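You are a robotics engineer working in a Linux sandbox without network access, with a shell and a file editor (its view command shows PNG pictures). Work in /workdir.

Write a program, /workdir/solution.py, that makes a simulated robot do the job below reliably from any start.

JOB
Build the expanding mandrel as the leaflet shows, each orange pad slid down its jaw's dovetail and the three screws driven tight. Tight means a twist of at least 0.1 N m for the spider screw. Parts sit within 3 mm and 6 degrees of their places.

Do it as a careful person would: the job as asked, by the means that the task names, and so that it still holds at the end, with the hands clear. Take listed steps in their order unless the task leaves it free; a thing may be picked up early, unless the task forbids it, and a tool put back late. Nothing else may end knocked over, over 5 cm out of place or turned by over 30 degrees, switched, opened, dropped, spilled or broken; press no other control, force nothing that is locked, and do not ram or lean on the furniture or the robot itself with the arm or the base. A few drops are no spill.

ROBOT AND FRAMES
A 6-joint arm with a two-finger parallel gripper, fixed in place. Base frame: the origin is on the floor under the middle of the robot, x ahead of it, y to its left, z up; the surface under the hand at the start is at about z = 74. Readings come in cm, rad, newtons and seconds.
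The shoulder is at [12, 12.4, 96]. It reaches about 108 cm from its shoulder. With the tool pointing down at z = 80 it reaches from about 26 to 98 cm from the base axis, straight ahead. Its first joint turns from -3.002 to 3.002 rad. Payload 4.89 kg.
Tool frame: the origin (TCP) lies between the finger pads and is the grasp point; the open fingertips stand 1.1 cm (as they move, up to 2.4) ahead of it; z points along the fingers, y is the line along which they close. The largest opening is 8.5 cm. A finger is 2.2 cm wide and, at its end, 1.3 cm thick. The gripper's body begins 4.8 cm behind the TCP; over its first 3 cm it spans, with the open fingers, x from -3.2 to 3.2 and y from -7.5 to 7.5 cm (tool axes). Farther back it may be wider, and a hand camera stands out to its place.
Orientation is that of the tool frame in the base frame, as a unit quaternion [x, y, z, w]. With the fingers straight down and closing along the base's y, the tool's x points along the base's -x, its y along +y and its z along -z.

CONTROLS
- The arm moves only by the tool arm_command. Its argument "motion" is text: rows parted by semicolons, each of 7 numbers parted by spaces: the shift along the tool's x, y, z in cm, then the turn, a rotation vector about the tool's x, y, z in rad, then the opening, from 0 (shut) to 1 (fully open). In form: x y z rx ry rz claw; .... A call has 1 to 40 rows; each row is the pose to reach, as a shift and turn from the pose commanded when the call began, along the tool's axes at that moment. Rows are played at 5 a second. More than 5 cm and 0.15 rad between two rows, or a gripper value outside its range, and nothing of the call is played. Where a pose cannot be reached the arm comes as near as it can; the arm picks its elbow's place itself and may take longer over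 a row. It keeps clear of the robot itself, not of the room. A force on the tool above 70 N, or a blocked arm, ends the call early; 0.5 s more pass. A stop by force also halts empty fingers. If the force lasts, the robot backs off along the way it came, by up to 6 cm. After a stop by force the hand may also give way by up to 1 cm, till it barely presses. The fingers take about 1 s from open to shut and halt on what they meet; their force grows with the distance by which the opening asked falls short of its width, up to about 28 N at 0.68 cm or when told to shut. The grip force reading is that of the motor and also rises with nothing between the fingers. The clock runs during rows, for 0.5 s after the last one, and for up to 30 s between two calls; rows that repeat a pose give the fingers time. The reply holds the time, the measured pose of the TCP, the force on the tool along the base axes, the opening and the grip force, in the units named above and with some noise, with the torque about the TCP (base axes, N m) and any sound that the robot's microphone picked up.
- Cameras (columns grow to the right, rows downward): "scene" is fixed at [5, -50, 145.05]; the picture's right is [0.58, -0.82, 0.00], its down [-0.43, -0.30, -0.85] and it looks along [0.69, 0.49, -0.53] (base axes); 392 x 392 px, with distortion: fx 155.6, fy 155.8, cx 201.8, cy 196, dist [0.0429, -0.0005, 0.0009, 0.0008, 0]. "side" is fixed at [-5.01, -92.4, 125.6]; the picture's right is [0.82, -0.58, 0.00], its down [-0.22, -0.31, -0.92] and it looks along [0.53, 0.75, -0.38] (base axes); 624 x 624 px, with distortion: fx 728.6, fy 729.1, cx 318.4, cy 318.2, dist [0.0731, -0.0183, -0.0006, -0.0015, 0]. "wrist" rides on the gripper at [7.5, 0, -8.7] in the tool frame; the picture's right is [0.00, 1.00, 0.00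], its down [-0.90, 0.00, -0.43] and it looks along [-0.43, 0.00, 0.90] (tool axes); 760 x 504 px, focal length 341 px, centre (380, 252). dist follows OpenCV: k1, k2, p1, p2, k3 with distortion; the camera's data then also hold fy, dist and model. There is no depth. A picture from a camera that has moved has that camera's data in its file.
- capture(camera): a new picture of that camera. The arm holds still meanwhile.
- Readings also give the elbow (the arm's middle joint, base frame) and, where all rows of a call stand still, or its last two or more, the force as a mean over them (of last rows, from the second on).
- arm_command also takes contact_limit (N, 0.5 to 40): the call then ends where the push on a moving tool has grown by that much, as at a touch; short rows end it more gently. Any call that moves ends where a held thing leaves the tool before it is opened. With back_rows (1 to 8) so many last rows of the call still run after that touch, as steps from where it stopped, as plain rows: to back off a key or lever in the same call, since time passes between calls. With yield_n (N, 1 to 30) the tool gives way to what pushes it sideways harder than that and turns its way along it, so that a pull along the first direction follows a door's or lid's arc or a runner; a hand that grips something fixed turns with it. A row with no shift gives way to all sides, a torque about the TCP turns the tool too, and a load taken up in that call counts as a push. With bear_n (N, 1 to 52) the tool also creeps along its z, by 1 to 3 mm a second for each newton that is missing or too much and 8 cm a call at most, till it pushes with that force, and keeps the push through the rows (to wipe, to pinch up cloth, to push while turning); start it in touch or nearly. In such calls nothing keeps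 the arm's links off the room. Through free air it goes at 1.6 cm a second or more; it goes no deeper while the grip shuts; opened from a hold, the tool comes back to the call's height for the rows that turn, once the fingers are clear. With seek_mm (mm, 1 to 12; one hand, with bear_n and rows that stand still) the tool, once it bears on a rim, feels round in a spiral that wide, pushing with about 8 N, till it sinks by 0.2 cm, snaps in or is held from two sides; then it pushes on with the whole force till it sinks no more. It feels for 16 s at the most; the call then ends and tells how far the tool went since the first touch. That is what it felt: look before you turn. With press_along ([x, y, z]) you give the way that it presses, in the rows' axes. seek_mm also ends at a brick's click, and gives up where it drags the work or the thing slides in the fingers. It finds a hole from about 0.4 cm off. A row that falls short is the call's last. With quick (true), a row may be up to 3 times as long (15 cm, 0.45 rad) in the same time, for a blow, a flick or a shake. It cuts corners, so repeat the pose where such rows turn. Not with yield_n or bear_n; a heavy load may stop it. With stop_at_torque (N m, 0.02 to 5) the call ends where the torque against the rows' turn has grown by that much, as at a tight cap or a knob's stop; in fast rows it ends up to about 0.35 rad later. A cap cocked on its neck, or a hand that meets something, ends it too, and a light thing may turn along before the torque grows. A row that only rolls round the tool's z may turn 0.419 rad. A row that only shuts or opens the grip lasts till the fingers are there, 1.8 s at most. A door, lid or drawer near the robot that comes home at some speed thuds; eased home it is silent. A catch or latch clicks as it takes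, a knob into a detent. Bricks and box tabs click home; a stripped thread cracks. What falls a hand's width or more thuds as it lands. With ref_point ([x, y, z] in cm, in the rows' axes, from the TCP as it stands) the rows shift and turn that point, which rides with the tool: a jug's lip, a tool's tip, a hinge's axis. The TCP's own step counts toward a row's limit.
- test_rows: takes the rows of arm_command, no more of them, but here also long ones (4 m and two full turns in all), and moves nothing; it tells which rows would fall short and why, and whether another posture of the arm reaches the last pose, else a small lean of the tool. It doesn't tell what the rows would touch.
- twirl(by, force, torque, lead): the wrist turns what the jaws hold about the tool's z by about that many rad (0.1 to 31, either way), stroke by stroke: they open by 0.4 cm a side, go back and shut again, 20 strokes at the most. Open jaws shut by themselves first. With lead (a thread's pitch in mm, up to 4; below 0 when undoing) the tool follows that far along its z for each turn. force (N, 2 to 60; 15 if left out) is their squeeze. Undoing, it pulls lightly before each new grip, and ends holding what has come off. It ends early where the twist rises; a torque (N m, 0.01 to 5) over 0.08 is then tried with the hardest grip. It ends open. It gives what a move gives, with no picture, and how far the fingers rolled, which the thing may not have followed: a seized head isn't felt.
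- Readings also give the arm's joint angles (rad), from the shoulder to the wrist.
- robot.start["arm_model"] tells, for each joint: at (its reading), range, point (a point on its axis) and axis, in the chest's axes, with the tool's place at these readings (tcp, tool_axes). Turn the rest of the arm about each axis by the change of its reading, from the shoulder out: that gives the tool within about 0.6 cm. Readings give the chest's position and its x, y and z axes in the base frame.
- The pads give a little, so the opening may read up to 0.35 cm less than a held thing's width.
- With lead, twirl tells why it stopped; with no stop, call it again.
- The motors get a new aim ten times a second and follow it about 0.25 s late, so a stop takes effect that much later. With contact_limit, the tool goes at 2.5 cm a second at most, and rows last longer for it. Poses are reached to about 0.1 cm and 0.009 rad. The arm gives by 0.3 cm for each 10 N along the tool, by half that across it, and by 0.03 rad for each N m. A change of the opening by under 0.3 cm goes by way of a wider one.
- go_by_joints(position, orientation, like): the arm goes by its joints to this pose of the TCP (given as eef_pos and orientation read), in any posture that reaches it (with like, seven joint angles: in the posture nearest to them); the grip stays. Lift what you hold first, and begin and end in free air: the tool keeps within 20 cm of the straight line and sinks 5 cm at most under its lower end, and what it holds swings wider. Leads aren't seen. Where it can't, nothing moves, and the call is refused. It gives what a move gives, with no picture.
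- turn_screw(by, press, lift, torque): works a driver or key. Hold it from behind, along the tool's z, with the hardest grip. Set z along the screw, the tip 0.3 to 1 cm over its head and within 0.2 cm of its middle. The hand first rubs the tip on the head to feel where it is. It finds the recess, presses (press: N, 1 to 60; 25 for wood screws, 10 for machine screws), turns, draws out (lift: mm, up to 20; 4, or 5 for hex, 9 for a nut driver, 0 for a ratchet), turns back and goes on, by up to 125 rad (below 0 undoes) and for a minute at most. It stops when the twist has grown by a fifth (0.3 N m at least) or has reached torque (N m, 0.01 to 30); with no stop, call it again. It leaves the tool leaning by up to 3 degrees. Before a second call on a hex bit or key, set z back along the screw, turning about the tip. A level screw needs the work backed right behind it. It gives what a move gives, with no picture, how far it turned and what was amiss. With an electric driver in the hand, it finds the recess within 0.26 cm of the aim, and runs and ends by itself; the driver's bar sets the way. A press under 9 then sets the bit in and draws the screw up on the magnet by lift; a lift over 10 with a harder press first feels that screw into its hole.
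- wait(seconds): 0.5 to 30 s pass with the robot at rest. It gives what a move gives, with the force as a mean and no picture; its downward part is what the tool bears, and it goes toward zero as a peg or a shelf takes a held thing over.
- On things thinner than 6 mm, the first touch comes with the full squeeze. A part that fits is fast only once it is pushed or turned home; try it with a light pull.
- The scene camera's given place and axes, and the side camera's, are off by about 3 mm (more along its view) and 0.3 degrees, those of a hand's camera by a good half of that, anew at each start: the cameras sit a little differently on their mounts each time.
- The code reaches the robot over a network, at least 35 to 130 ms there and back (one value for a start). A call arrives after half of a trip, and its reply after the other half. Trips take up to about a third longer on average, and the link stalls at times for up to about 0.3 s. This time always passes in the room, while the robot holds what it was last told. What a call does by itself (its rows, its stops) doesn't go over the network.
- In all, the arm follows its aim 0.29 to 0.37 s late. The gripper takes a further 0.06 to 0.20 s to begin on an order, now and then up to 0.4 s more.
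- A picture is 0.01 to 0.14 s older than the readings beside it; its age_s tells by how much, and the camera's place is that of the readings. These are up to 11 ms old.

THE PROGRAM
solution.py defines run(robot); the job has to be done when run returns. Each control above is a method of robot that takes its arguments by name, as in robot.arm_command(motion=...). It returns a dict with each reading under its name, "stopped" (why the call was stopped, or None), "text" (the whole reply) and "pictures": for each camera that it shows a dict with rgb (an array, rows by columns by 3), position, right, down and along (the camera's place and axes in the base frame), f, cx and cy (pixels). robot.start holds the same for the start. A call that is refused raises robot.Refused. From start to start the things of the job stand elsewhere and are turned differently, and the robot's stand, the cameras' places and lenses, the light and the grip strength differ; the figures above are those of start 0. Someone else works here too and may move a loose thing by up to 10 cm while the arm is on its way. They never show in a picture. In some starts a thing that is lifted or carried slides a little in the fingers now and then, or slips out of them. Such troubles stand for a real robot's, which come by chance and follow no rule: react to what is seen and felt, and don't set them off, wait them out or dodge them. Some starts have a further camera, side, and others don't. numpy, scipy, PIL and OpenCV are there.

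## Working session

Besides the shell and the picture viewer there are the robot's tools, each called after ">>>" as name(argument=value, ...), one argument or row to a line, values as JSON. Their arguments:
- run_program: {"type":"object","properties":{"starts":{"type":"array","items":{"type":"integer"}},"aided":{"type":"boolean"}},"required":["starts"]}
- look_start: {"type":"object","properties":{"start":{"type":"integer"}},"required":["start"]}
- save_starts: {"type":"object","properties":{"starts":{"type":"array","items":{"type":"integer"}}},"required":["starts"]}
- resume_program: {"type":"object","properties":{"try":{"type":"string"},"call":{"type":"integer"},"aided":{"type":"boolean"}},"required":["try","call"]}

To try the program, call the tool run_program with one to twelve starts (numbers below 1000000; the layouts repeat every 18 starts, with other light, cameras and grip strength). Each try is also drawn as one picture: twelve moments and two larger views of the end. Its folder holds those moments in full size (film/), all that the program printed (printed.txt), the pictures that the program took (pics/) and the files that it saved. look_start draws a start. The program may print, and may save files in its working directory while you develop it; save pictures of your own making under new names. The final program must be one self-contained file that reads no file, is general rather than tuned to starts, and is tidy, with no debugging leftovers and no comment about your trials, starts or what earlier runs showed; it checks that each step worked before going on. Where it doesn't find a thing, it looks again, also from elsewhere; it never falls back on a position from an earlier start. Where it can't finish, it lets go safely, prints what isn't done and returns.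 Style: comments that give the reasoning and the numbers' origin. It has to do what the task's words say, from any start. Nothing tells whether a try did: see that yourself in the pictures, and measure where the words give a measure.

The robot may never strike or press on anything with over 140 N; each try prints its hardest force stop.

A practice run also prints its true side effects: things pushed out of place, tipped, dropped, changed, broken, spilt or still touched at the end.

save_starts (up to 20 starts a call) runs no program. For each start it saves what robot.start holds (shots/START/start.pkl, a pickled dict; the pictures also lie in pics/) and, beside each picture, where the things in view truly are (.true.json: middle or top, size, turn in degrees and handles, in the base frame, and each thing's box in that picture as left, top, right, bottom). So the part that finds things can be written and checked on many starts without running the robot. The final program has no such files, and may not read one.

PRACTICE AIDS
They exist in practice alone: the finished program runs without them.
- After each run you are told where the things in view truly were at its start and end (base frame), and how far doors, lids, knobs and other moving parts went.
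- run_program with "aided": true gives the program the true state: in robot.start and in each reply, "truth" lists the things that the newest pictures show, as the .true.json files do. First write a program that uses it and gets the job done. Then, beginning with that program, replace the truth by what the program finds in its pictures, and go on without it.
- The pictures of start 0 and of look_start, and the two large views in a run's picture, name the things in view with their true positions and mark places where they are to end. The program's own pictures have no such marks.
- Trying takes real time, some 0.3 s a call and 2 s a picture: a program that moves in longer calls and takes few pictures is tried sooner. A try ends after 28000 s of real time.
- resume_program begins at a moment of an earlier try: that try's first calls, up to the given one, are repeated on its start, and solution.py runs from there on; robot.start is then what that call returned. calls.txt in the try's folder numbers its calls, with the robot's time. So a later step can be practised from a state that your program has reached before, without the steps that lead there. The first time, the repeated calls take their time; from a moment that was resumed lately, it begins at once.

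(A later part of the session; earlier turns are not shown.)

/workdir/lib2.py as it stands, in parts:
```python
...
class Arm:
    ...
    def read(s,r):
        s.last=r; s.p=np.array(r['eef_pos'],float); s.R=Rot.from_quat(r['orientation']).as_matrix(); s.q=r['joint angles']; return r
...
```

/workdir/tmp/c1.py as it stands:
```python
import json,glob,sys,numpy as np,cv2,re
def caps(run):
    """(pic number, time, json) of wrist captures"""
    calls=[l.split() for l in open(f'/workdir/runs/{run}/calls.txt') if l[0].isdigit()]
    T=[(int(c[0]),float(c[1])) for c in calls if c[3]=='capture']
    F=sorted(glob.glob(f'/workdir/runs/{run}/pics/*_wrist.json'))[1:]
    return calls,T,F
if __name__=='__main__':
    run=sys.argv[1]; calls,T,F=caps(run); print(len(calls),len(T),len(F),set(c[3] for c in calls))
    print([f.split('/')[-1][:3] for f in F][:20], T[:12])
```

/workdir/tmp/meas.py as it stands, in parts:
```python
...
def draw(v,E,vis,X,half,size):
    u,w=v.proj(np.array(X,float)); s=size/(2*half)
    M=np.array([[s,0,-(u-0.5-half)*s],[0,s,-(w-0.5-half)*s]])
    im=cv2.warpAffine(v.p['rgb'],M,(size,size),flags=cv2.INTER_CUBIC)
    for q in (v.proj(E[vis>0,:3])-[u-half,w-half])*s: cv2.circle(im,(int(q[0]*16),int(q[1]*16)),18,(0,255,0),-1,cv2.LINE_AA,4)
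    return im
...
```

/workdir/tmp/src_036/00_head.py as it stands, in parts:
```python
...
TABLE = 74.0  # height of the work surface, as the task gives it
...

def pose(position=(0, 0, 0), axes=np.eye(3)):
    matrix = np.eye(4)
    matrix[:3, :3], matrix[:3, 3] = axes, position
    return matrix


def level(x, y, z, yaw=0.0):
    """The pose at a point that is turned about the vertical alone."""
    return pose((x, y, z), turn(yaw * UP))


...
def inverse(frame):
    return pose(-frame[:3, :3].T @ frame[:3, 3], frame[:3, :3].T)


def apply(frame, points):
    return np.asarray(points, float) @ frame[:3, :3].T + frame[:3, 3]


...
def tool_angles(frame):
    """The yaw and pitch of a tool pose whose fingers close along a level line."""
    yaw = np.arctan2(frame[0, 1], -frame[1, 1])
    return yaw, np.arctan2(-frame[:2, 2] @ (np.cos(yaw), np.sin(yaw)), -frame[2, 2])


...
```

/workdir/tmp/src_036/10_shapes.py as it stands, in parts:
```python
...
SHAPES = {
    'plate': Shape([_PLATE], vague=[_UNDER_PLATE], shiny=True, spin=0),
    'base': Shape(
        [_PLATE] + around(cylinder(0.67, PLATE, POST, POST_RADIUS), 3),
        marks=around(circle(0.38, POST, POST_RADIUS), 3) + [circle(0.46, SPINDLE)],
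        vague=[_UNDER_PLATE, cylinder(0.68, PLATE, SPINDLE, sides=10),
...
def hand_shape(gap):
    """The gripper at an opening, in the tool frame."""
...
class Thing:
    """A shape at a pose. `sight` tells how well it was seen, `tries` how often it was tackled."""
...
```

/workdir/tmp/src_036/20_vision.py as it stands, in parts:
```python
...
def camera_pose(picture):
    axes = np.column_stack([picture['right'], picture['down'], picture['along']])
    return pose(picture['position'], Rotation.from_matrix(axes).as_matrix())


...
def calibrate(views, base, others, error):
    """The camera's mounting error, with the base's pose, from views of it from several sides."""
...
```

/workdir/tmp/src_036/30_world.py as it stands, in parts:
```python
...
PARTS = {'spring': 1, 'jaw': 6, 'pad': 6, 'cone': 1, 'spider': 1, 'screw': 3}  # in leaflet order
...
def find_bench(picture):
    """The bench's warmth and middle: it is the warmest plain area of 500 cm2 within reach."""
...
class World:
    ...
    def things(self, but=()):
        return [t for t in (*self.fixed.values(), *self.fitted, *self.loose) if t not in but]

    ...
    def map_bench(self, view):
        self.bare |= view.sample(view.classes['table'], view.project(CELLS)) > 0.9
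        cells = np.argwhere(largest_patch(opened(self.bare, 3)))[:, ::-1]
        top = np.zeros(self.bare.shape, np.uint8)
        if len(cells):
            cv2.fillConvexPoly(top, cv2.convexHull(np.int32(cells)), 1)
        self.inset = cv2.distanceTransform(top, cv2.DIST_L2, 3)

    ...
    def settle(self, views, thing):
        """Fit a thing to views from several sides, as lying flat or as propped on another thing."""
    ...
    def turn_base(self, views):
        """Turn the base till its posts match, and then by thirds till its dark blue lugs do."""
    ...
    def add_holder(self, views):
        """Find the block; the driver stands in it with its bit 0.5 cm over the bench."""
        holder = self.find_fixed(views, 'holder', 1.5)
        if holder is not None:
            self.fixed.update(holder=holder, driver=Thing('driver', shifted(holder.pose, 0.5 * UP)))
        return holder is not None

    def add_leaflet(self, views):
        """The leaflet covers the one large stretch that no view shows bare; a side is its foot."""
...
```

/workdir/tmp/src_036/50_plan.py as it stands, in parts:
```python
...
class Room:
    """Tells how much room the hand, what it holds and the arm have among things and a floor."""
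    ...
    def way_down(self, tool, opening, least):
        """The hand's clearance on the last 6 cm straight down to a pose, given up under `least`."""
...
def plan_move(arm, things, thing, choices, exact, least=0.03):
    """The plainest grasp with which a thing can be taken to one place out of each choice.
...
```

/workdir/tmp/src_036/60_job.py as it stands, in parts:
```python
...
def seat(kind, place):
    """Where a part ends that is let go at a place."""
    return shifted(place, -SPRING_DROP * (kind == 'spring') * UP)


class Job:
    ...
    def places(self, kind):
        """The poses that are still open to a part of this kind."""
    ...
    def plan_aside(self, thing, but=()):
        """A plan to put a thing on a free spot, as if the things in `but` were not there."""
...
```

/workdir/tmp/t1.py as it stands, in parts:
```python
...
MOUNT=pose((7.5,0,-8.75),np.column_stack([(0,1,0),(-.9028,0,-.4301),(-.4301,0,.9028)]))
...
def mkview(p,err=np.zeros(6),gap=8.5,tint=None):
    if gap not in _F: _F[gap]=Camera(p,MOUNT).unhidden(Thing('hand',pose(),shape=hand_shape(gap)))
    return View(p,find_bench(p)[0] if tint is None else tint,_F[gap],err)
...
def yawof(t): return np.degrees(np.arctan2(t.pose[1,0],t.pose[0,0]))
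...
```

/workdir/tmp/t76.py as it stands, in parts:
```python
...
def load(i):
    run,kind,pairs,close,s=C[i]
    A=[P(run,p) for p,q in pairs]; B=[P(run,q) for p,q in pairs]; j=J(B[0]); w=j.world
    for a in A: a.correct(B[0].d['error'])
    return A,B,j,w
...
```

```bash
cd /workdir/tmp; cat > c2.py <<'EOF'
from c1 import *
run,t0,t1=sys.argv[1],float(sys.argv[2]),float(sys.argv[3]); calls,T,F=caps(run); prev=0; o=[]
for k,((n,t),f) in enumerate(zip(T,F)):
    if t0<=t<=t1:
        j=json.load(open(f)); p=np.array(j['position']); a=np.array(j['along']); hit=p+a*(80-p[2])/a[2]
        o.append(f"{k}@{t:.0f}+{n-prev-1}({hit[0]:.0f},{hit[1]:.0f},h{p[2]:.0f})")
    prev=n
print(' '.join(o))
if len(sys.argv)>4:
    ims=[cv2.putText(cv2.resize(cv2.imread(F[int(k)][:-4]+'png'),(456,302),interpolation=cv2.INTER_AREA),k,(5,20),0,.7,(0,255,255),2) for k in sys.argv[4:]]
    ims+=[ims[0]*0]*(-len(ims)%3); cv2.imwrite('a.png',np.vstack([np.hstack(ims[i:i+3]) for i in range(0,len(ims),3)]))
EOF
python3 c2.py 036_start1015 950 1500; echo; python3 c2.py 036_start1018 850 1900
```

```text
66@954+2(71,46,h101) 67@958+1(74,43,h91) 68@1002+19(69,22,h101) 69@1006+1(45,58,h99) 70@1010+1(47,54,h90) 71@1055+22(73,22,h107) 72@1060+1(72,14,h107) 73@1065+1(66,17,h107) 74@1074+2(61,20,h100) 75@1076+1(74,31,h100) 76@1079+1(82,22,h100) 77@1084+1(67,7,h100) 78@1087+1(74,10,h100) 79@1096+2(69,22,h101) 80@1107+1(68,36,h106) 81@1113+1(80,9,h106) 82@1122+1(95,24,h106) 83@1128+1(56,87,h100) 84@1133+1(85,63,h101) 85@1136+1(47,58,h106) 86@1140+1(63,22,h106) 87@1146+1(69,35,h96) 88@1151+1(82,7,h96) 89@1156+1(88,31,h96) 90@1160+1(60,11,h96) 91@1166+1(66,74,h92) 92@1174+1(107,11,h87) 93@1178+1(96,-24,h92) 94@1187+1(81,69,h93) 95@1190+1(41,67,h96) 96@1195+1(53,32,h96) 97@1201+1(91,19,h87) 98@1207+1(54,81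,h92) 99@1214+1(93,19,h87) 100@1220+1(92,41,h92) 101@1227+1(96,14,h98) 102@1231+1(95,15,h98) 103@1241+1(104,-4,h93) 104@1255+2(20,51,h96) 105@1260+1(84,64,h98) 106@1264+1(92,43,h93) 107@1268+1(99,15,h98) 108@1272+1(99,15,h98) 109@1280+1(84,64,h98) 110@1282+1(84,64,h98) 111@1285+1(94,40,h87) 112@1292+1(97,38,h93) 113@1298+1(85,66,h97) 114@1308+1(104,-31,h86) 115@1317+1(92,20,h93) 116@1320+1(92,20,h93) 117@1324+1(61,19,h100) 118@1326+1(74,30,h100) 119@1330+1(82,22,h100) 120@1335+1(67,7,h100) 121@1337+1(74,11,h100) 122@1346+2(69,22,h101) 123@1356+1(60,39,h106) 124@1362+1(84,6,h106) 125@1368+1(99,26,h101) 126@1374+1(37,52,h106) 127@1378+1(73,69,h101) 128@1387+1(102,-21,h101) 129@1394+1(59,16,h106) 130@1400+1(49,83,h101) 131@1411+1(108,15,h92) 132@1418+1(85,60,h101) 133@1422+1(61,34,h96) 134@1428+1(79,3,h96) 135@1438+1(97,24,h93) 136@1447+1(42,37,h96) 137@1453+1(81,38,h97) 138@1460+1(102,-13,h93) 139@1475+1(39,58,h96) 140@1481+1(76,69,h92) 141@1490+1(108,13,h90) 142@1497+1(65,54,h96)

62@886+20(37,-29,h107) 63@895+2(43,-25,h107) 64@901+1(46,-33,h107) 65@904+1(52,-24,h100) 66@907+1(52,-35,h100) 67@910+1(45,-21,h100) 68@915+1(32,-35,h100) 69@918+1(42,-41,h100) 70@920+1(42,-33,h101) 71@937+1(46,-35,h104) 72@942+1(45,-39,h104) 73@948+1(40,-35,h104) 74@972+1(41,-43,h106) 75@977+1(40,-16,h106) 76@981+1(84,-56,h100) 77@990+1(72,24,h106) 78@998+1(66,-47,h106) 79@1003+1(58,-88,h100) 80@1008+1(34,-33,h106) 81@1014+1(85,-3,h106) 82@1020+1(89,-55,h100) 83@1023+1(95,-59,h108) 84@1026+1(95,-59,h108) 85@1030+1(95,-60,h108) 86@1032+1(95,-60,h108) 87@1043+1(40,31,h106) 88@1051+1(43,-46,h96) 89@1055+1(57,-21,h96) 90@1059+1(33,-17,h96) 91@1064+1(72,-36,h96) 92@1071+1(48,-86,h92) 93@1075+1(85,-63,h92) 94@1078+1(85,-64,h92) 95@1087+1(84,0,h92) 96@1096+1(76,-72,h87) 97@1107+2(59,26,h96) 98@1111+1(36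,25,h96) 99@1123+2(89,-58,h98) 100@1133+1(30,-50,h96) 101@1142+1(84,26,h96) 102@1157+2(31,-85,h96) 103@1160+1(60,-84,h86) 104@1169+1(68,7,h96) 105@1174+1(52,-47,h92) 106@1178+1(53,-55,h87) 107@1182+1(93,-59,h105) 108@1186+1(93,-59,h105) 109@1190+1(86,-7,h98) 110@1195+1(93,-61,h104) 111@1197+1(93,-61,h104) 112@1203+1(47,1,h96) 113@1209+1(76,-35,h96) 114@1213+1(75,-36,h96) 115@1219+1(91,-4,h98) 116@1226+1(38,34,h96) 117@1238+1(91,2,h92) 118@1244+1(52,-24,h100) 119@1247+1(52,-36,h100) 120@1250+1(45,-21,h100) 121@1255+1(31,-35,h100) 122@1258+1(42,-41,h100) 123@1260+1(42,-33,h101) 124@1274+1(47,-34,h102) 125@1278+1(46,-30,h102) 126@1288+2(42,-31,h102) 127@1310+1(41,-47,h106) 128@1320+2(48,-7,h106) 129@1325+1(69,-50,h106) 130@1330+1(60,-80,h100) 131@1338+1(74,12,h106) 132@1343+1(38,20,h106) 133@1356+1(31,-32,h106) 134@1362+1(32,-85,h106) 135@1372+1(90,-1,h106) 136@1380+1(83,-72,h100) 137@1382+1(83,-72,h100) 138@1386+1(73,-35,h106) 139@1391+1(84,-73,h101) 140@1393+1(84,-73,h101) 141@1395+1(85,-70,h100) 142@1397+1(85,-70,h100) 143@1399+1(82,-75,h100) 144@1401+1(82,-75,h100) 145@1403+1(88,-57,h101) 146@1405+1(88,-55,h101) 147@1412+1(43,-47,h96) 148@1415+1(58,-18,h96) 149@1419+1(34,-13,h96) 150@1424+1(58,-28,h99) 151@1427+1(61,-25,h106) 152@1432+1(73,33,h106) 153@1444+1(63,-27,h96) 154@1447+1(69,0,h96) 155@1454+1(66,-55,h96) 156@1461+1(46,8,h96) 157@1471+1(35,-67,h96) 158@1480+1(85,13,h96) 159@1492+1(87,-62,h98) 160@1500+1(89,0,h103) 161@1508+1(74,-38,h96) 162@1514+1(60,-82,h92) 163@1526+2(55,27,h96) 164@1537+1(48,-19,h96) 165@1542+1(89,12,h92) 166@1551+1(90,-59,h98) 167@1556+1(36,-86,h96) 168@1570+2(32,23,h96) 169@1579+1(52,-41,h96) 170@1582+1(30,-51,h96) 171@1590+1(88,-6,h98) 172@1597+1(75,-41,h96) 173@1603+1(90,-4,h98) 174@1609+1(83,30,h96) 175@1620+1(75,-41,h96) 176@1624+1(75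,-42,h96) 177@1629+1(94,-59,h105) 178@1632+1(94,-59,h105) 179@1639+1(62,-50,h92) 180@1651+2(61,-51,h98) 181@1656+1(75,-38,h96) 182@1660+1(76,-34,h96) 183@1665+1(52,-24,h100) 184@1668+1(52,-35,h100) 185@1670+1(45,-21,h100) 186@1676+1(32,-35,h100) 187@1679+1(42,-41,h100) 188@1681+1(42,-33,h101) 189@1696+1(41,-33,h102) 190@1706+2(45,-32,h102) 191@1710+1(46,-36,h102) 192@1738+1(44,-48,h106) 193@1742+1(59,-14,h106) 194@1746+1(75,-58,h106) 195@1753+1(34,-12,h106) 196@1760+1(38,-79,h106) 197@1770+1(68,18,h106) 198@1779+1(34,24,h106) 199@1786+1(91,23,h106) 200@1800+2(57,-88,h100) 201@1803+1(90,-61,h101) 202@1805+1(91,-58,h101) 203@1808+1(95,-60,h108) 204@1810+1(95,-60,h108) 205@1816+1(76,-22,h106) 206@1821+1(56,31,h106) 207@1835+1(87,-56,h101) 208@1836+1(87,-56,h101) 209@1839+1(93,-64,h101) 210@1841+1(93,-64,h101) 211@1847+1(42,-48,h96) 212@1852+1(57,-18,h96) 213@1855+1(37,-10,h96) 214@1860+1(66,-40,h96) 215@1865+1(58,-66,h96) 216@1872+1(75,2,h96) 217@1878+1(30,-38,h96) 218@1883+1(46,17,h96) 219@1896+2(33,-78,h96) 220@1900+1(64,-82,h92)
```

```bash
cd /workdir/tmp; python3 c2.py 036_start1015 0 0 70 71 72 73 >/dev/null; cp a.png b.png; python3 c2.py 036_start1018 0 0 61 62 63 64 70 71 > /dev/null; python3 -c "
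import cv2,numpy as np
cv2.imwrite('a.png',np.vstack([cv2.imread('b.png'),cv2.imread('a.png')]))"
```

```text
(no output)
```

View /workdir/tmp/a.png

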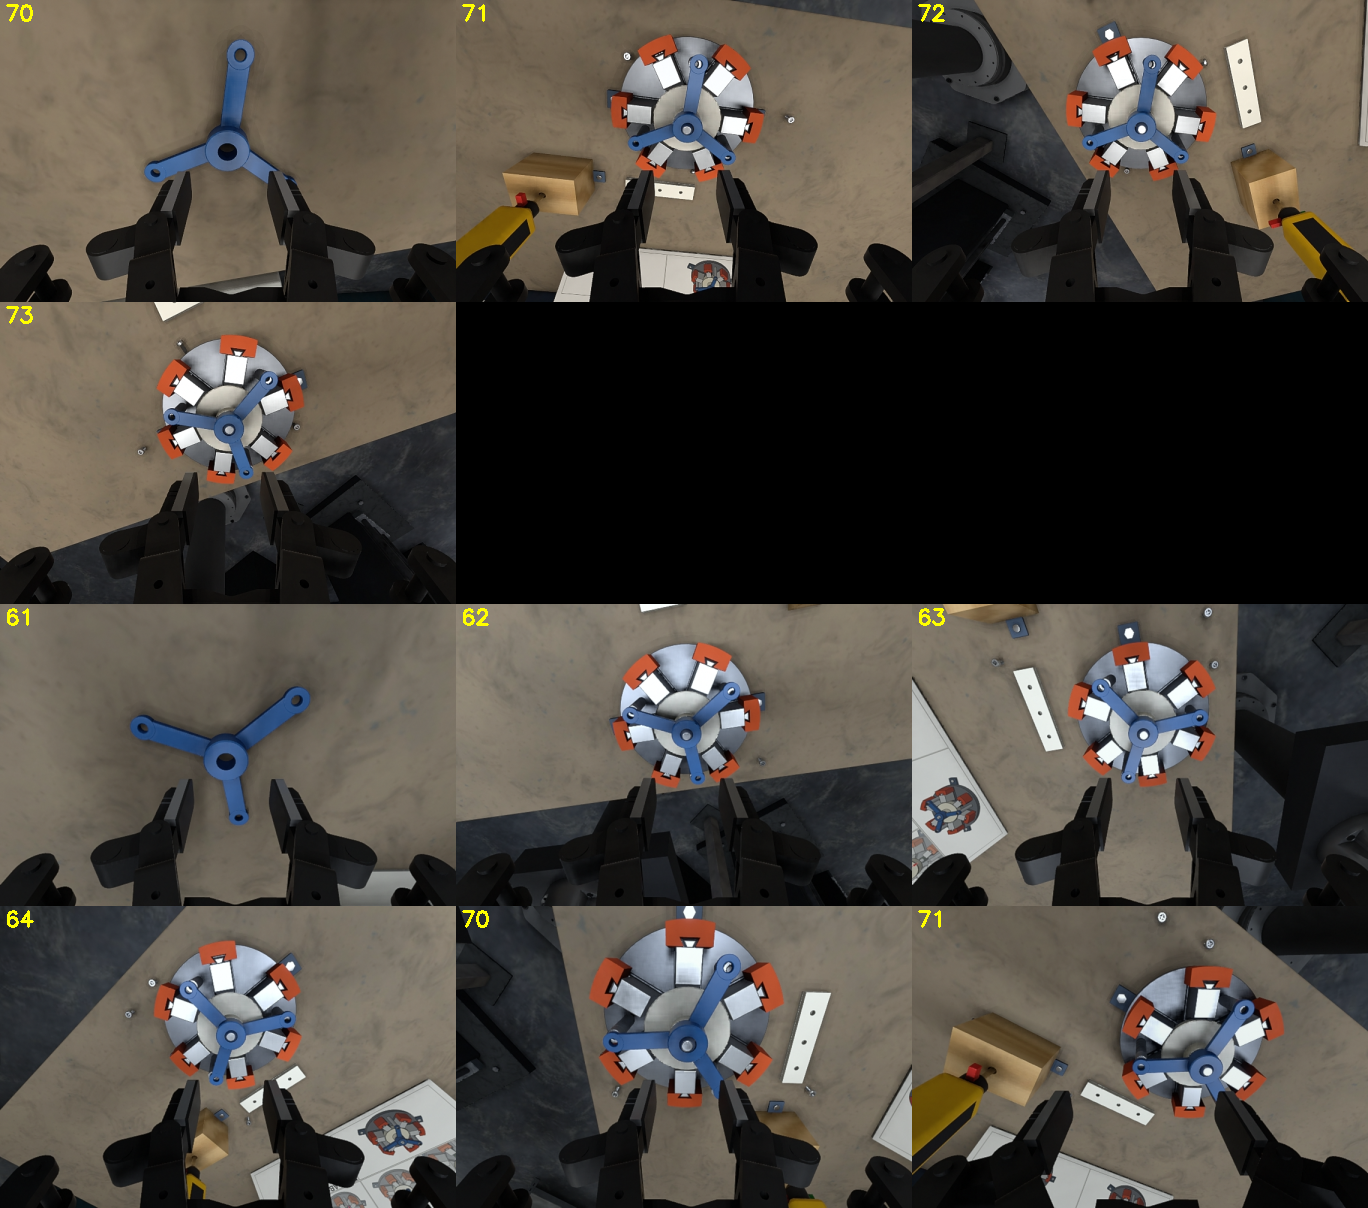

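```bash
cd /workdir/tmp; python3 c2.py 036_start1009 900 2300 | cut -c1-3800; echo; python3 c2.py 036_start1022 1000 2100 | cut -c1-3000
```

```text
70@910+20(103,4,h92) 71@914+1(84,33,h96) 72@918+1(67,63,h96) 73@958+18(81,8,h93) 74@961+1(16,56,h96) 75@970+1(106,25,h98) 76@1008+18(106,25,h98) 77@1011+1(49,62,h96) 78@1018+1(103,-19,h92) 79@1052+14(107,25,h97) 80@1056+1(107,25,h97) 81@1060+1(108,23,h98) 82@1098+19(108,23,h98) 83@1101+1(53,87,h93) 84@1119+1(108,25,h98) 85@1152+17(108,24,h98) 86@1159+1(80,12,h92) 87@1162+1(105,25,h90) 88@1194+17(104,31,h98) 89@1197+1(29,74,h96) 90@1203+1(69,77,h93) 91@1230+13(106,30,h98) 92@1777+247(85,40,h96) 93@1967+87(25,35,h96) 94@1971+1(55,11,h100) 95@1975+1(63,30,h100) 96@1978+1(72,22,h100) 97@1980+1(64,19,h101) 98@1982+1(65,18,h107) 99@1986+1(59,21,h104) 100@2002+1(65,19,h97) 101@2010+2(64,17,h97) 102@2012+1(65,19,h97) 103@2026+1(74,8,h106) 104@2030+1(60,42,h106) 105@2035+1(99,21,h100) 106@2039+1(92,-21,h106) 107@2042+1(36,59,h106) 108@2046+1(46,17,h106) 109@2049+1(69,71,h101) 110@2052+1(29,38,h106) 111@2056+1(102,32,h101) 112@2063+1(45,90,h101) 113@2070+1(74,71,h101) 114@2080+1(73,7,h96) 115@2089+1(62,38,h96) 116@2098+1(37,41,h96) 117@2107+1(84,-12,h96) 118@2108+1(101,3,h92) 119@2117+1(49,16,h96) 120@2122+1(51,57,h96) 121@2131+1(78,23,h96) 122@2134+1(72,50,h96) 123@2137+1(107,25,h97) 124@2140+1(107,25,h97) 125@2147+1(68,73,h92) 126@2156+1(62,19,h98) 127@2160+1(25,63,h96) 128@2162+1(108,23,h98) 129@2172+1(108,23,h98) 130@2180+1(107,26,h98) 131@2182+1(100,-21,h92) 132@2190+1(49,88,h92) 133@2192+1(37,84,h94) 134@2202+1(38,83,h98) 135@2210+1(74,17,h97) 136@2212+1(36,83,h94) 137@2216+1(39,81,h106) 138@2224+2(56,92,h101) 139@2228+1(39,79,h96) 140@2231+1(52,91,h92) 141@2233+1(39,85,h91) 142@2235+1(39,85,h94) 143@2238+1(38,85,h91) 144@2254+1(40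,86,h91) 145@2258+1(41,87,h94) 146@2267+2(41,87,h91) 147@2280+1(45,84,h100) 148@2287+1(57,93,h101) 149@2290+1(49,88,h92) 150@2296+1(55,92,h98)

70@1028+19(18,72,h94) 71@1030+1(18,72,h94) 72@1033+1(19,72,h98) 73@1071+17(18,72,h94) 74@1075+1(18,72,h94) 75@1080+1(19,72,h98) 76@1175+51(19,72,h94) 77@1180+1(40,70,h97) 78@1189+2(49,72,h98) 79@1200+1(46,70,h91) 80@1242+22(28,66,h109) 81@1245+1(24,72,h118) 82@1248+1(31,74,h109) 83@1252+1(29,72,h98) 84@1270+1(25,70,h100) 85@1308+20(40,70,h97) 86@1311+1(57,67,h98) 87@1314+1(54,70,h91) 88@1330+7(35,61,h96) 89@1340+2(48,70,h98) 90@1345+1(45,70,h101) 91@1347+1(47,71,h99) 92@1351+1(52,65,h97) 93@1353+1(48,63,h91) 94@1370+1(35,79,h96) 95@1376+1(49,93,h88) 96@1378+1(62,60,h97) 97@1409+1(60,60,h91) 98@1419+2(28,66,h100) 99@1425+1(49,93,h88) 100@1427+1(49,93,h88) 101@1431+1(49,95,h97) 102@1433+1(49,93,h88) 103@1450+1(49,97,h94) 104@1455+1(24,79,h96) 105@1457+1(15,67,h96) 106@1489+1(14,64,h90) 107@1499+2(18,70,h100) 108@1504+1(10,70,h97) 109@1506+1(13,68,h91) 110@1510+1(24,80,h100) 111@1512+1(1,70,h97) 112@1528+1(2,67,h90) 113@1533+1(23,64,h100) 114@1535+1(-4,65,h97) 115@1567+1(-1,62,h90) 116@1577+2(32,61,h100) 117@1582+1(-7,73,h97) 118@1584+1(-6,71,h90) 119@1588+1(39,67,h100) 120@1590+1(-12,68,h97) 121@1606+1(-14,69,h90) 122@1611+1(36,80,h100) 123@1613+1(14,87,h97) 124@1626+1(12,84,h91) 125@1630+1(31,73,h101) 126@1634+1(-12,93,h94) 127@1659+1(-12,92,h88) 128@1663+1(10,64,h99) 129@1672+2(10,63,h104) 130@1684+1(8,64,h99) 131@1723+19(12,65,h90) 132@1725+1(25,71,h107) 133@1729+1(59,81,h92) 134@1733+1(59,83,h95) 135@1764+1(59,82,h92) 136@1781+6(59,83,h88) 137@1785+1(32,77,h104) 138@1790+1(-4,83,h95) 139@1829+2(-2,81,h91) 140@1846+6(32,61,h100) 141@1850+1(38,67,h100) 142@1854+1(36,80,h100) 143@1893+2(31,73,h101) 144@1912+8(25,71,h107) 145@1916+1(32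,77,h104) 146@1921+1(25,75,h98) 147@1954+1(24,72,h98) 148@1972+8(24,72,h98) 149@1976+1(32,61,h100) 150@1986+1(39,67,h100) 151@1988+1(36,80,h100) 152@1993+1(31,73,h101) 153@1997+1(25,71,h107) 154@2000+1(32,76,h104) 155@2003+1(25,74,h98) 156@2014+1(23,71,h98) 157@2022+1(23,71,h98) 158@2027+1(32,61,h100) 159@2034+1(38,67,h100) 160@2040+1(36,80,h100) 161@2042+1(31,73,h101) 162@2047+1(25,71,h107) 163@2048+1(32,76,h104) 164@2052+1(25,74,h98) 165@2055+1(24,72,h98) 166@2057+1(24,72,h98) 167@2060+1(32,61,h100) 168@2066+1(38,67,h100) 169@2068+1(36,80,h100) 170@2073+1(31,73,h101) 171@2077+1(25,71,h107) 172@2082+1(32,77,h104) 173@2084+1(25,74,h98) 174@2087+1(24,71,h98) 175@2091+1(24,71,h98) 176@2096+1(17,71,h95)
```

View /workdir/runs/036_start1022/film.png

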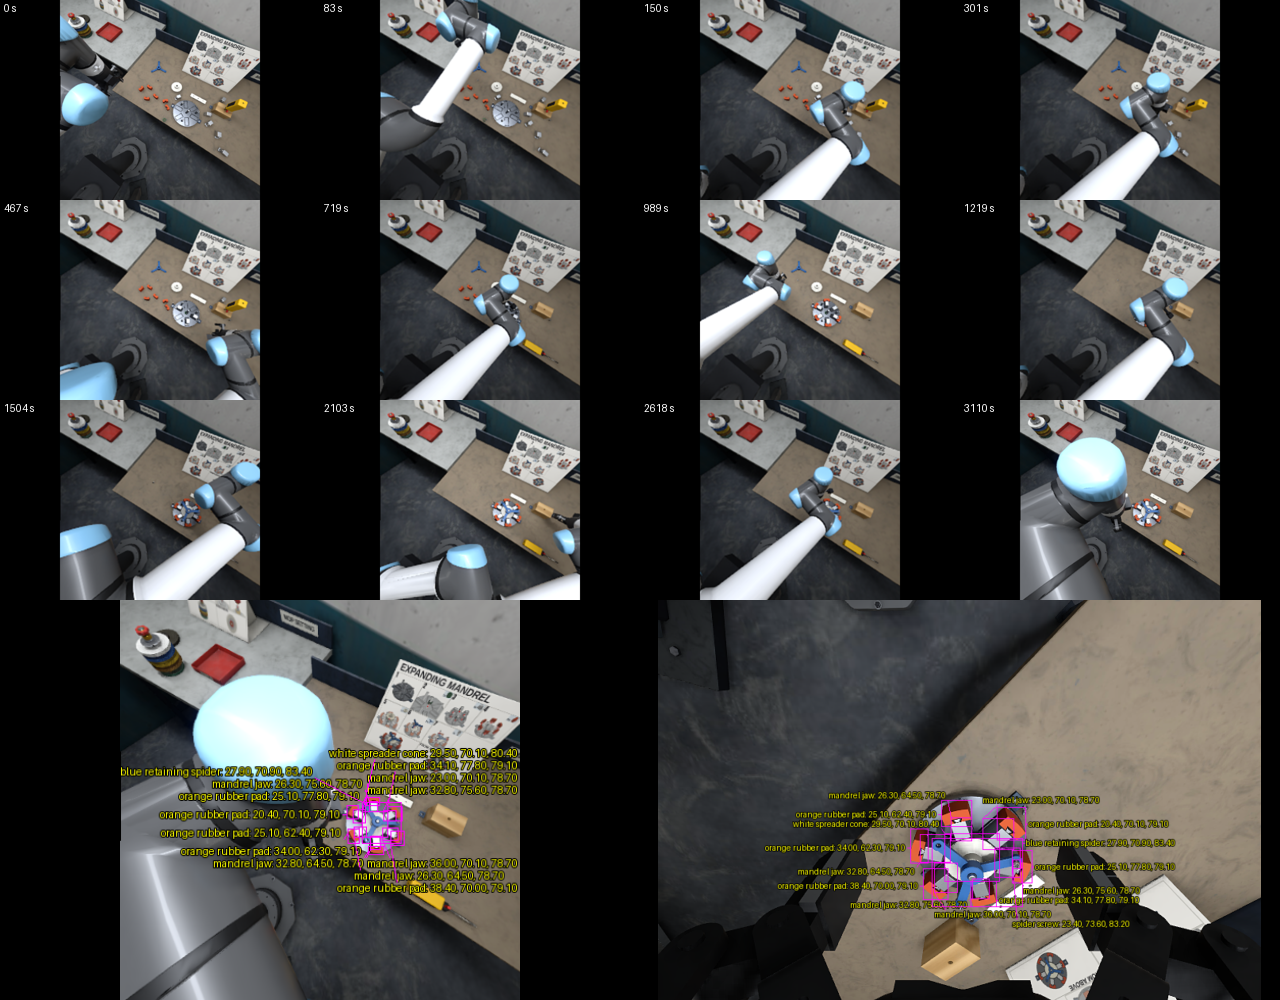

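```bash
cd /workdir/tmp; sed -i "s|F=sorted(glob.glob(f'/workdir/runs/{run}/pics/\*_wrist.json'))\[1:\]|F=sorted(glob.glob(f'/workdir/runs/{run}/pics/*_wrist.json'),key=lambda f:int(f.split('/')[-1].split('_')[0]))[1:]|" c1.py; python3 c2.py 036_start1009 900 2030 | cut -c1-2000; echo; python3 c2.py 036_start1022 1150 1720 | cut -c1-2000;  echo; python3 c2.py 036_start1022 1720 2200 | cut -c1-1500
```

```text
70@910+20(55,11,h100) 71@914+1(40,53,h97) 72@918+1(44,54,h91) 73@958+18(63,30,h100) 74@961+1(27,46,h97) 75@970+1(25,43,h90) 76@1008+18(72,22,h100) 77@1011+1(53,42,h97) 78@1018+1(49,41,h91) 79@1052+14(64,19,h101) 80@1056+1(57,61,h99) 81@1060+1(53,61,h90) 82@1098+19(65,18,h107) 83@1101+1(60,29,h95) 84@1119+1(59,31,h93) 85@1152+17(59,21,h104) 86@1159+1(87,23,h96) 87@1162+1(85,21,h92) 88@1194+17(70,20,h104) 89@1197+1(76,-4,h95) 90@1203+1(74,-6,h91) 91@1230+13(58,18,h104) 92@1777+247(92,20,h120) 93@1967+87(92,20,h120) 94@1971+1(55,11,h100) 95@1975+1(63,30,h100) 96@1978+1(72,22,h100) 97@1980+1(64,18,h101) 98@1982+1(65,17,h107) 99@1986+1(59,21,h104) 100@2002+1(64,17,h97) 101@2010+2(65,19,h97) 102@2012+1(65,19,h97) 103@2026+1(73,10,h106) 104@2030+1(66,36,h106)

76@1175+51(10,64,h99) 77@1180+1(10,63,h104) 78@1189+2(8,64,h99) 79@1200+1(12,65,h90) 80@1242+22(25,71,h107) 81@1245+1(59,81,h92) 82@1248+1(59,83,h95) 83@1252+1(59,82,h92) 84@1270+1(59,83,h88) 85@1308+20(32,77,h104) 86@1311+1(-4,83,h95) 87@1314+1(-2,81,h91) 88@1330+7(32,61,h100) 89@1340+2(38,67,h100) 90@1345+1(36,80,h100) 91@1347+1(31,73,h101) 92@1351+1(25,71,h107) 93@1353+1(32,77,h104) 94@1370+1(25,75,h98) 95@1376+1(24,72,h98) 96@1378+1(24,72,h98) 97@1409+1(32,61,h100) 98@1419+2(39,67,h100) 99@1425+1(36,80,h100) 100@1427+1(31,73,h101) 101@1431+1(25,71,h107) 102@1433+1(32,76,h104) 103@1450+1(25,74,h98) 104@1455+1(23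,71,h98) 105@1457+1(23,71,h98) 106@1489+1(32,61,h100) 107@1499+2(38,67,h100) 108@1504+1(36,80,h100) 109@1506+1(31,73,h101) 110@1510+1(25,71,h107) 111@1512+1(32,76,h104) 112@1528+1(25,74,h98) 113@1533+1(24,72,h98) 114@1535+1(24,72,h98) 115@1567+1(32,61,h100) 116@1577+2(38,67,h100) 117@1582+1(36,80,h100) 118@1584+1(31,73,h101) 119@1588+1(25,71,h107) 120@1590+1(32,77,h104) 121@1606+1(25,74,h98) 122@1611+1(24,71,h98) 123@1613+1(24,71,h98) 124@1626+1(17,71,h95) 125@1630+1(17,72,h99) 126@1634+1(18,72,h95) 127@1659+1(-6,80,h94) 128@1663+1(-6,79,h98) 129@1672+2(-6,80,h94) 130@1684+1(-4,82,h90)

131@1723+19(19,75,h104) 132@1725+1(17,72,h95) 133@1729+1(18,72,h99) 134@1733+1(18,71,h95) 135@1764+1(17,72,h91) 136@1781+6(18,72,h95) 137@1785+1(17,73,h99) 138@1790+1(17,71,h95) 139@1829+2(17,72,h92) 140@1846+6(18,72,h95) 141@1850+1(17,72,h100) 142@1854+1(17,71,h95) 143@1893+2(18,71,h86) 144@1912+8(18,72,h95) 145@1916+1(18,73,h99) 146@1921+1(17,71,h95) 147@1954+1(19,71,h95) 148@1972+8(-5,104,h101) 149@1976+1(-31,81,h106) 150@1986+1(49,92,h100) 151@1988+1(53,88,h92) 152@1993+1(20,96,h93) 153@1997+1(-13,60,h96) 154@2000+1(-10,99,h87) 155@2003+1(-29,81,h96) 156@2014+1(77,67,h93) 157@2022+1(-28,62,h96) 158@2027+1(37,58,h96) 159@2034+1(-27,96,h92) 160@2040+1(11,104,h98) 161@2042+1(25,103,h98) 162@2047+1(11,104,h97) 163@2048+1(12,104,h97) 164@2052+1(33,81,h96) 165@2055+1(28,103,h98) 166@2057+1(28,103,h98) 167@2060+1(53,89,h90) 168@2066+1(10,104,h98) 169@2068+1(10,104,h98) 170@2073+1(65,60,h96) 171@2077+1(30,103,h98) 172@2082+1(12,105,h98) 173@2084+1(5,102,h87) 174@2087+1(31,103,h98) 175@2091+1(31,103,h98) 176@2096+1(-7,80,h96) 177@2103+1(59,83,h92) 178@2106+1(32,102,h90) 179@2111+1(49,102,h90) 180@2114+1(49,101,h89) 181@2115+1(49,102,h90) 182@2118+1(55,105,h93) 183@2119+1(55,105,h92) 184@2121+1(55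,106,h93) 185@2124+1(50,95,h101) 186@2126+1(52,95,h105) 187@2127+1(52,95,h105) 188@2129+1(52,96,h105) 189@2133+1(52,93,h90) 190@2136+1(44,93,h87) 191@2139+1(36,99,h86) 192@2142+1(50,103,h90) 193@2143+1(49,102,h89) 194@2145+1(49,102,h90) 195@2148+1(58,109,h94) 196@2150+1(47,95,h101) 197@215
```

```bash
cd /workdir/tmp; cat > c3.py <<'EOF'
from c1 import *
# usage: run x y z half k...   crops round a 3D point
run=sys.argv[1]; X=np.array(list(map(float,sys.argv[2:5]))); half=float(sys.argv[5]); calls,T,F=caps(run); ims=[]
for k in sys.argv[6:]:
    j=json.load(open(F[int(k)])); im=cv2.imread(F[int(k)][:-4]+'png'); d=X-j['position']; z=d@j['along']
    u=np.array([d@j['right'],d@j['down']])/z*j['f']+(380,252); s=130/(half*j['f']/z)
    ims.append(cv2.putText(cv2.warpAffine(im,np.array([[s,0,130-u[0]*s],[0,s,130-u[1]*s]]),(260,260),flags=cv2.INTER_CUBIC),k,(5,20),0,.7,(0,255,255),2))
ims+=[ims[0]*0]*(-len(ims)%5); cv2.imwrite('a.png',np.vstack([np.hstack(ims[i:i+5]) for i in range(0,len(ims),5)]))
EOF
python3 c3.py 036_start1022 19 71.5 76 5 92 94 95 96 124 125 126 132 135 136 139 140 143 144 147; cp a.png b.png; python3 c3.py 036_start1009 65.5 16.5 80 7 85 88 91 98 99 100 101 102 97 96;  python3 -c "
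import cv2,numpy as np
cv2.imwrite('a.png',np.vstack([cv2.imread('b.png'),cv2.imread('a.png')]))"
```

```text
(no output)
```

View /workdir/tmp/a.png

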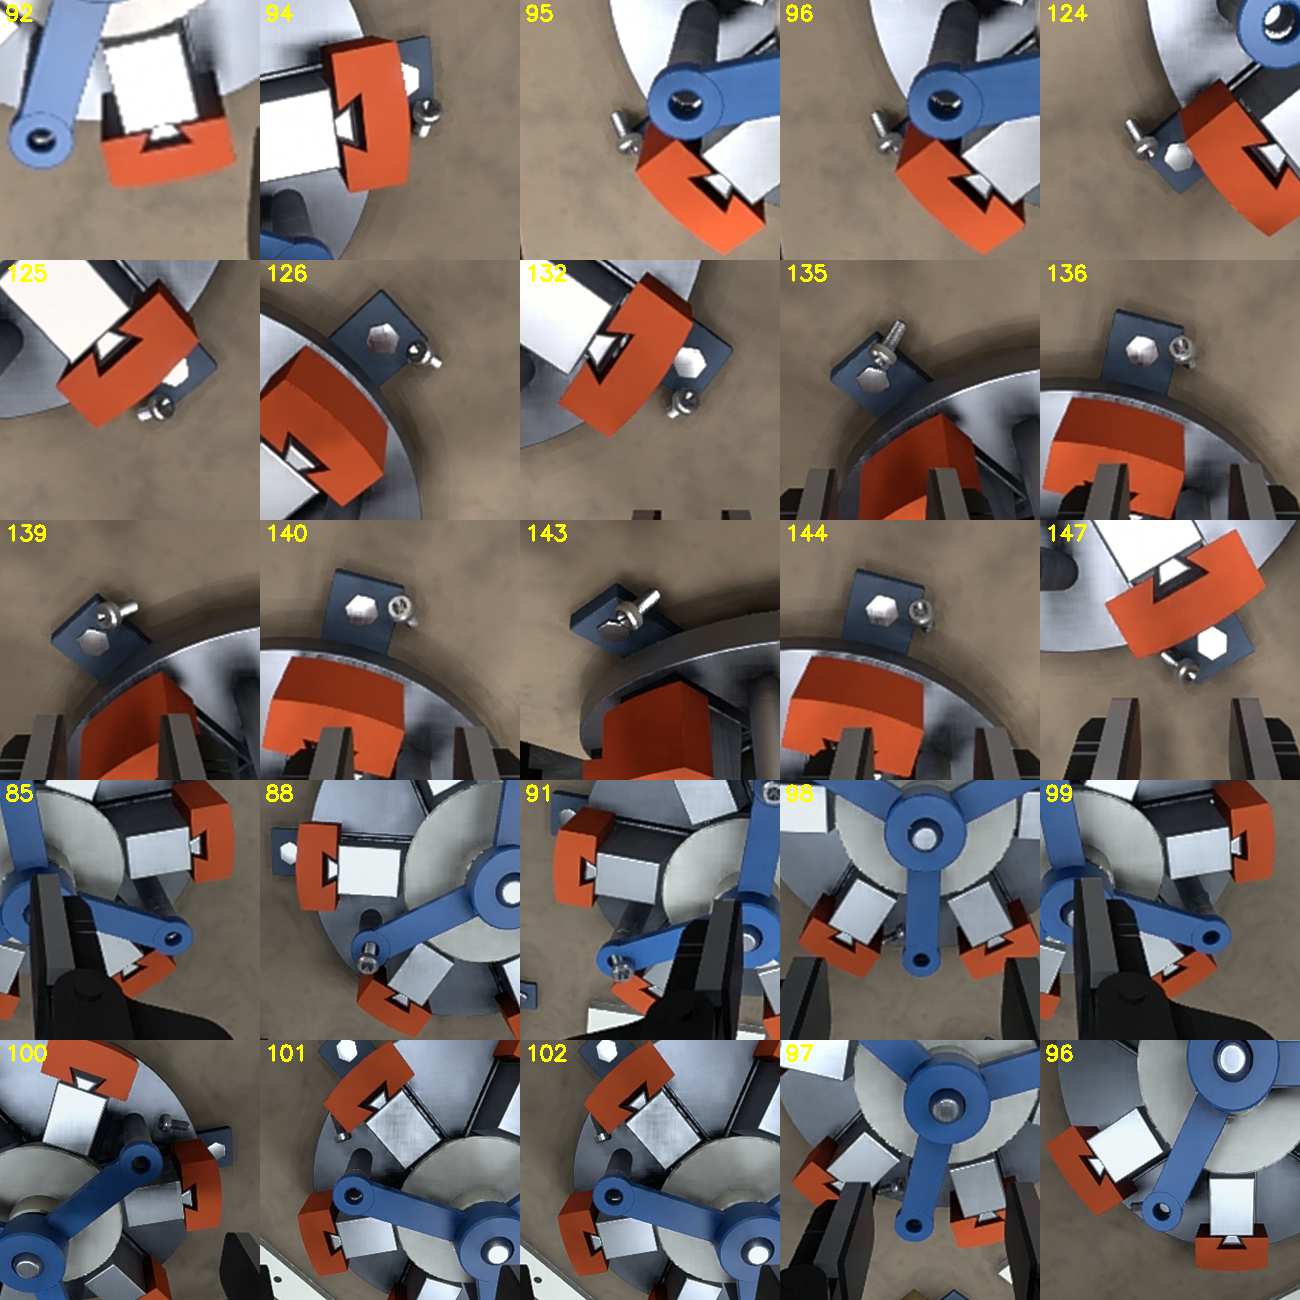

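```bash
cd /workdir/tmp; cat > c4.py <<'EOF'
exec(open('t12.py').read())
import json
from c1 import caps
def CV(run,k,gap=8.5,err=np.zeros(6),tint=None):
    calls,T,F=caps(run); p=json.load(open(F[k])); p['rgb']=np.ascontiguousarray(cv2.imread(F[k][:-4]+'png')[...,::-1])
    v=mkview(p,err,gap,tint); v.tool=camera_pose(p)@inverse(MOUNT); return v
def rebuild(run,X,yaw,k0,upto='spider'):
    """Job with base at X, calibrated on pictures k0..k0+3, parts fitted"""
    j=Job(FakeRobot); w=j.world; tint=find_bench(CV(run,0).picture)[0]
    V=[CV(run,k,8.5,tint=tint) for k in range(k0+4)]
    for v in V[:k0]: w.map_bench(v)
    w.add_holder(V[:k0])
    base=w.fixed['base']=Thing('base',level(*X,TABLE,np.radians(yaw))); w.turn_base(V[k0:])
    err=calibrate(V[k0:]+V[:k0],base,[w.fixed['driver']],np.zeros(6)); w.add_leaflet(V[:k0])
    for kind,n in PARTS.items():
        for _ in range(n): w.fitted.append(Thing(kind,seat(kind,j.places(kind)[0])))
        if kind==upto: break
    return j,err,tint
EOF
python3 c2.py 036_start1022 0 110; python3 c2.py 036_start1009 0 100; grep -n "def calibrate" -B2 -A22 ../src/20_vision.py; sed -n '/^1[0-9][0-9][0-9] /q;p' ../runs/036_start1022/calls.txt | awk '$2>=1730 && $2<=1915' | awk '{printf "%s%s ", $2, substr($4,1,1)}'
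```

```text
0@11+3(-3,68,h127) 1@14+1(-33,63,h128) 2@20+2(-15,71,h127) 3@22+1(18,75,h128) 4@25+1(49,61,h127) 5@29+1(35,68,h118) 6@32+1(28,66,h109) 7@42+2(24,72,h118) 8@45+1(31,74,h109) 9@54+1(50,90,h103) 10@58+1(60,87,h95) 11@83+1(-4,90,h106) 12@88+1(24,98,h101) 13@92+1(75,66,h100) 14@102+1(-19,68,h106) 15@109+1(49,90,h92)
0@8+2(51,51,h128) 1@10+1(25,65,h127) 2@16+2(45,60,h127) 3@19+1(66,36,h128) 4@22+1(76,6,h128) 5@25+1(78,-26,h127) 6@30+1(60,13,h118) 7@39+2(56,19,h109) 8@43+1(61,25,h118) 9@47+1(65,18,h109) 10@57+1(91,17,h103) 11@63+1(83,10,h116) 12@90+1(36,40,h106) 13@99+1(102,20,h100)
215-
216-
217:def calibrate(views, base, others, error):
218-    """The camera's mounting error, with the base's pose, from views of it from several sides."""
219-    # The mount is good to about 2 mm and 0.2 degrees; an edge to about 1 px.
220-    stiffness = np.r_[np.ones(3), np.full(3, 1 / 0.2 ** 2), np.full(3, 1 / 0.0035 ** 2)]
221-    for px in (7, 5, 3, 2, 1.5, 1.5):
222-        miss, weight, rates, camera, _ = all_equations(views, base, px, others)
223-        step = robust_solve(np.hstack([rates @ ON_TABLE, camera]), miss, weight, px, stiffness,
224-                            np.r_[np.zeros(3), error])
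225-        base.pose, error = moved(base, ON_TABLE @ step[:3]), error + step[3:]
226-        for view in views:
227-            view.correct(error)
228-    return error
229-
230-
231-def plane_grid(middle, half, count):
232-    """A square of points on the level through `middle`; rows run along y, columns along x."""
233-    steps = np.linspace(-half, half, count)
234-    return middle + steps[None, :, None] * EX + steps[:, None, None] * EY
235-
236-
237-def footprint(view, thing, grid):
238-    """Where on the grid the thing appears at all, and where it is sure to show its colour."""
239-    rays = grid.reshape(-1, 3) - view.position
1732.8a 1732.9c 1764.4a 1764.4c 1766.1a 1771.1a 1773.2a 1775.5a 1778.4a 1781.3a 1781.4c 1785.2a 1785.3c 1790.2a 1790.2c 1824.9a 1828.7a 1828.8c 1830.5a 1835.6a 1837.7a 1839.5a 1842.5a 1845.6a 1845.6c 1849.5a 1849.6c 1854.2a 1854.3c 1888.9a 1892.8a 1892.9c 1894.5a 1899.6a 1900.9a 1902.2a 1904.2a 1906.1a 1909.0a 1912.4a 1912.4c 
```

```bash
cd /workdir/tmp; cat > c5.py <<'EOF'
exec(open('c4.py').read())
run='036_start1022'; j,err,tint=rebuild(run,(29.55,70.05),30,5); w=j.world; print(err,w.fixed['base'].pose[:3,3],yawof(w.fixed['base']),list(w.fixed))
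w.fixed.pop('driver'); out=[]
for ks,kp in (((132,133,134),135),((136,137,138),139),((140,141,142),143)):
    V=[CV(run,k,2.4,err,tint) for k in ks]
    s=Thing('screw',level(18.3,71.8,74)@SHAPES['screw'].rests[1]); w.loose=[s]; w.settle(V,s)
    print(ks,s.sight,s.middle,s.pose[:3,2],'tip',s.pose[:3,3],'head',apply(s.pose,(0,0,1.6)),s.rest,'bottom %.2f'%s.bottom)
    vp=CV(run,kp,2.4,err,tint); j.arm.aim=j.arm.tool=V[-1].tool
    p=plan_move(j.arm,w.things(),s,[j.places('screw')],True) or j.plan_aside(s)
    print('  plan',p and (p.grasp.exact,p.grasp.width,p.grasp.opening,p.grasp.tool[:3,3],np.array(tool_angles(p.grasp.tool)),Room(j.arm,w.things([s])).way_down(p.grasp.tool,p.grasp.opening,-1)),'pic',vp.tool[:3,3],np.array(tool_angles(vp.tool)))
    hand=Thing('hand',p.grasp.tool,shape=hand_shape(round(p.grasp.opening,1)))
    out.append(np.hstack([draw(v,[s,w.fixed['base']],s.middle,2.5,300,w.things([s])) for v in V+[vp]]))
cv2.imwrite('a.png',np.vstack(out)[...,::-1])
pickle.dump((err,tint,w.fixed['base'].pose),open('s1022.pkl','wb'))
EOF
time OMP_NUM_THREADS=1 python3 c5.py
```

```text
[-0.097  0.1   -0.014 -0.    -0.001  0.   ] [29.551 70.083 74.   ] -90.00265070286376 ['holder', 'driver', 'base', 'leaflet', 'wall']
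(132, 133, 134) 15.954128515092531 [17.479 71.783 74.86 ] [ 0.007 -0.664  0.748] tip [17.473 72.38  74.187] head [17.484 71.318 75.384] 1 bottom 74.00Traceback (most recent call last):
  File "/workdir/tmp/c5.py", line 9, in <module>
    p=plan_move(j.arm,w.things(),s,[j.places('screw')],True) or j.plan_aside(s)
                                                                ~~~~~~~~~~~~^^^
  File "sol", line 1980, in plan_aside
  File "sol", line 2134, in drawn_driver
  File "sol", line 66, in shifted
TypeError: 'NoneType' object is not subscriptable

real	0m27.620s
user	0m24.202s
sys	0m1.819s
```

```bash
cd /workdir/tmp; sed -i "s/^w.fixed.pop('driver'); out=\[\]/j.driver_home=w.fixed.pop('driver').pose; out=[]/" c5.py; time OMP_NUM_THREADS=1 python3 c5.py
```

```text
[-0.097  0.1   -0.014 -0.    -0.001  0.   ] [29.551 70.083 74.   ] -90.00265070286376 ['holder', 'driver', 'base', 'leaflet', 'wall']
(132, 133, 134) 15.954128515092531 [17.479 71.783 74.86 ] [ 0.007 -0.664  0.748] tip [17.473 72.38  74.187] head [17.484 71.318 75.384] 1 bottom 74.00
  plan (False, 1.08, 2.38, array([16.712, 72.09 , 77.222]), array([2.356, 0.3  ]), np.float64(0.301531845719464)) pic [16.751 72.113 84.722] [2.357 0.297]
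(136, 137, 138) 15.926064329806248 [17.678 71.507 74.9  ] [0. 0. 1.] tip [17.678 71.507 74.   ] head [17.678 71.507 75.6  ] 0 bottom 74.00
  plan (True, 1.08, 2.38, array([16.845, 72.339, 77.483]), array([2.356, 0.2  ]), np.float64(0.35858279189927345)) pic [17.014 72.331 84.951] [2.357 0.202]
(140, 141, 142) 15.721054633373091 [18.26  71.676 74.713] [-0.827 -0.198  0.526] tip [19.004 71.855 74.24 ] head [17.681 71.537 75.082] 0 bottom 74.00
  plan (False, 1.08, np.float64(4.38), array([17.681, 71.537, 77.161]), array([2.877, 0.   ]), np.float64(0.1798210431551115)) pic [16.235 72.867 84.224] [2.362 0.751]
real	1m47.665s
user	1m39.121s
sys	0m5.072s
```

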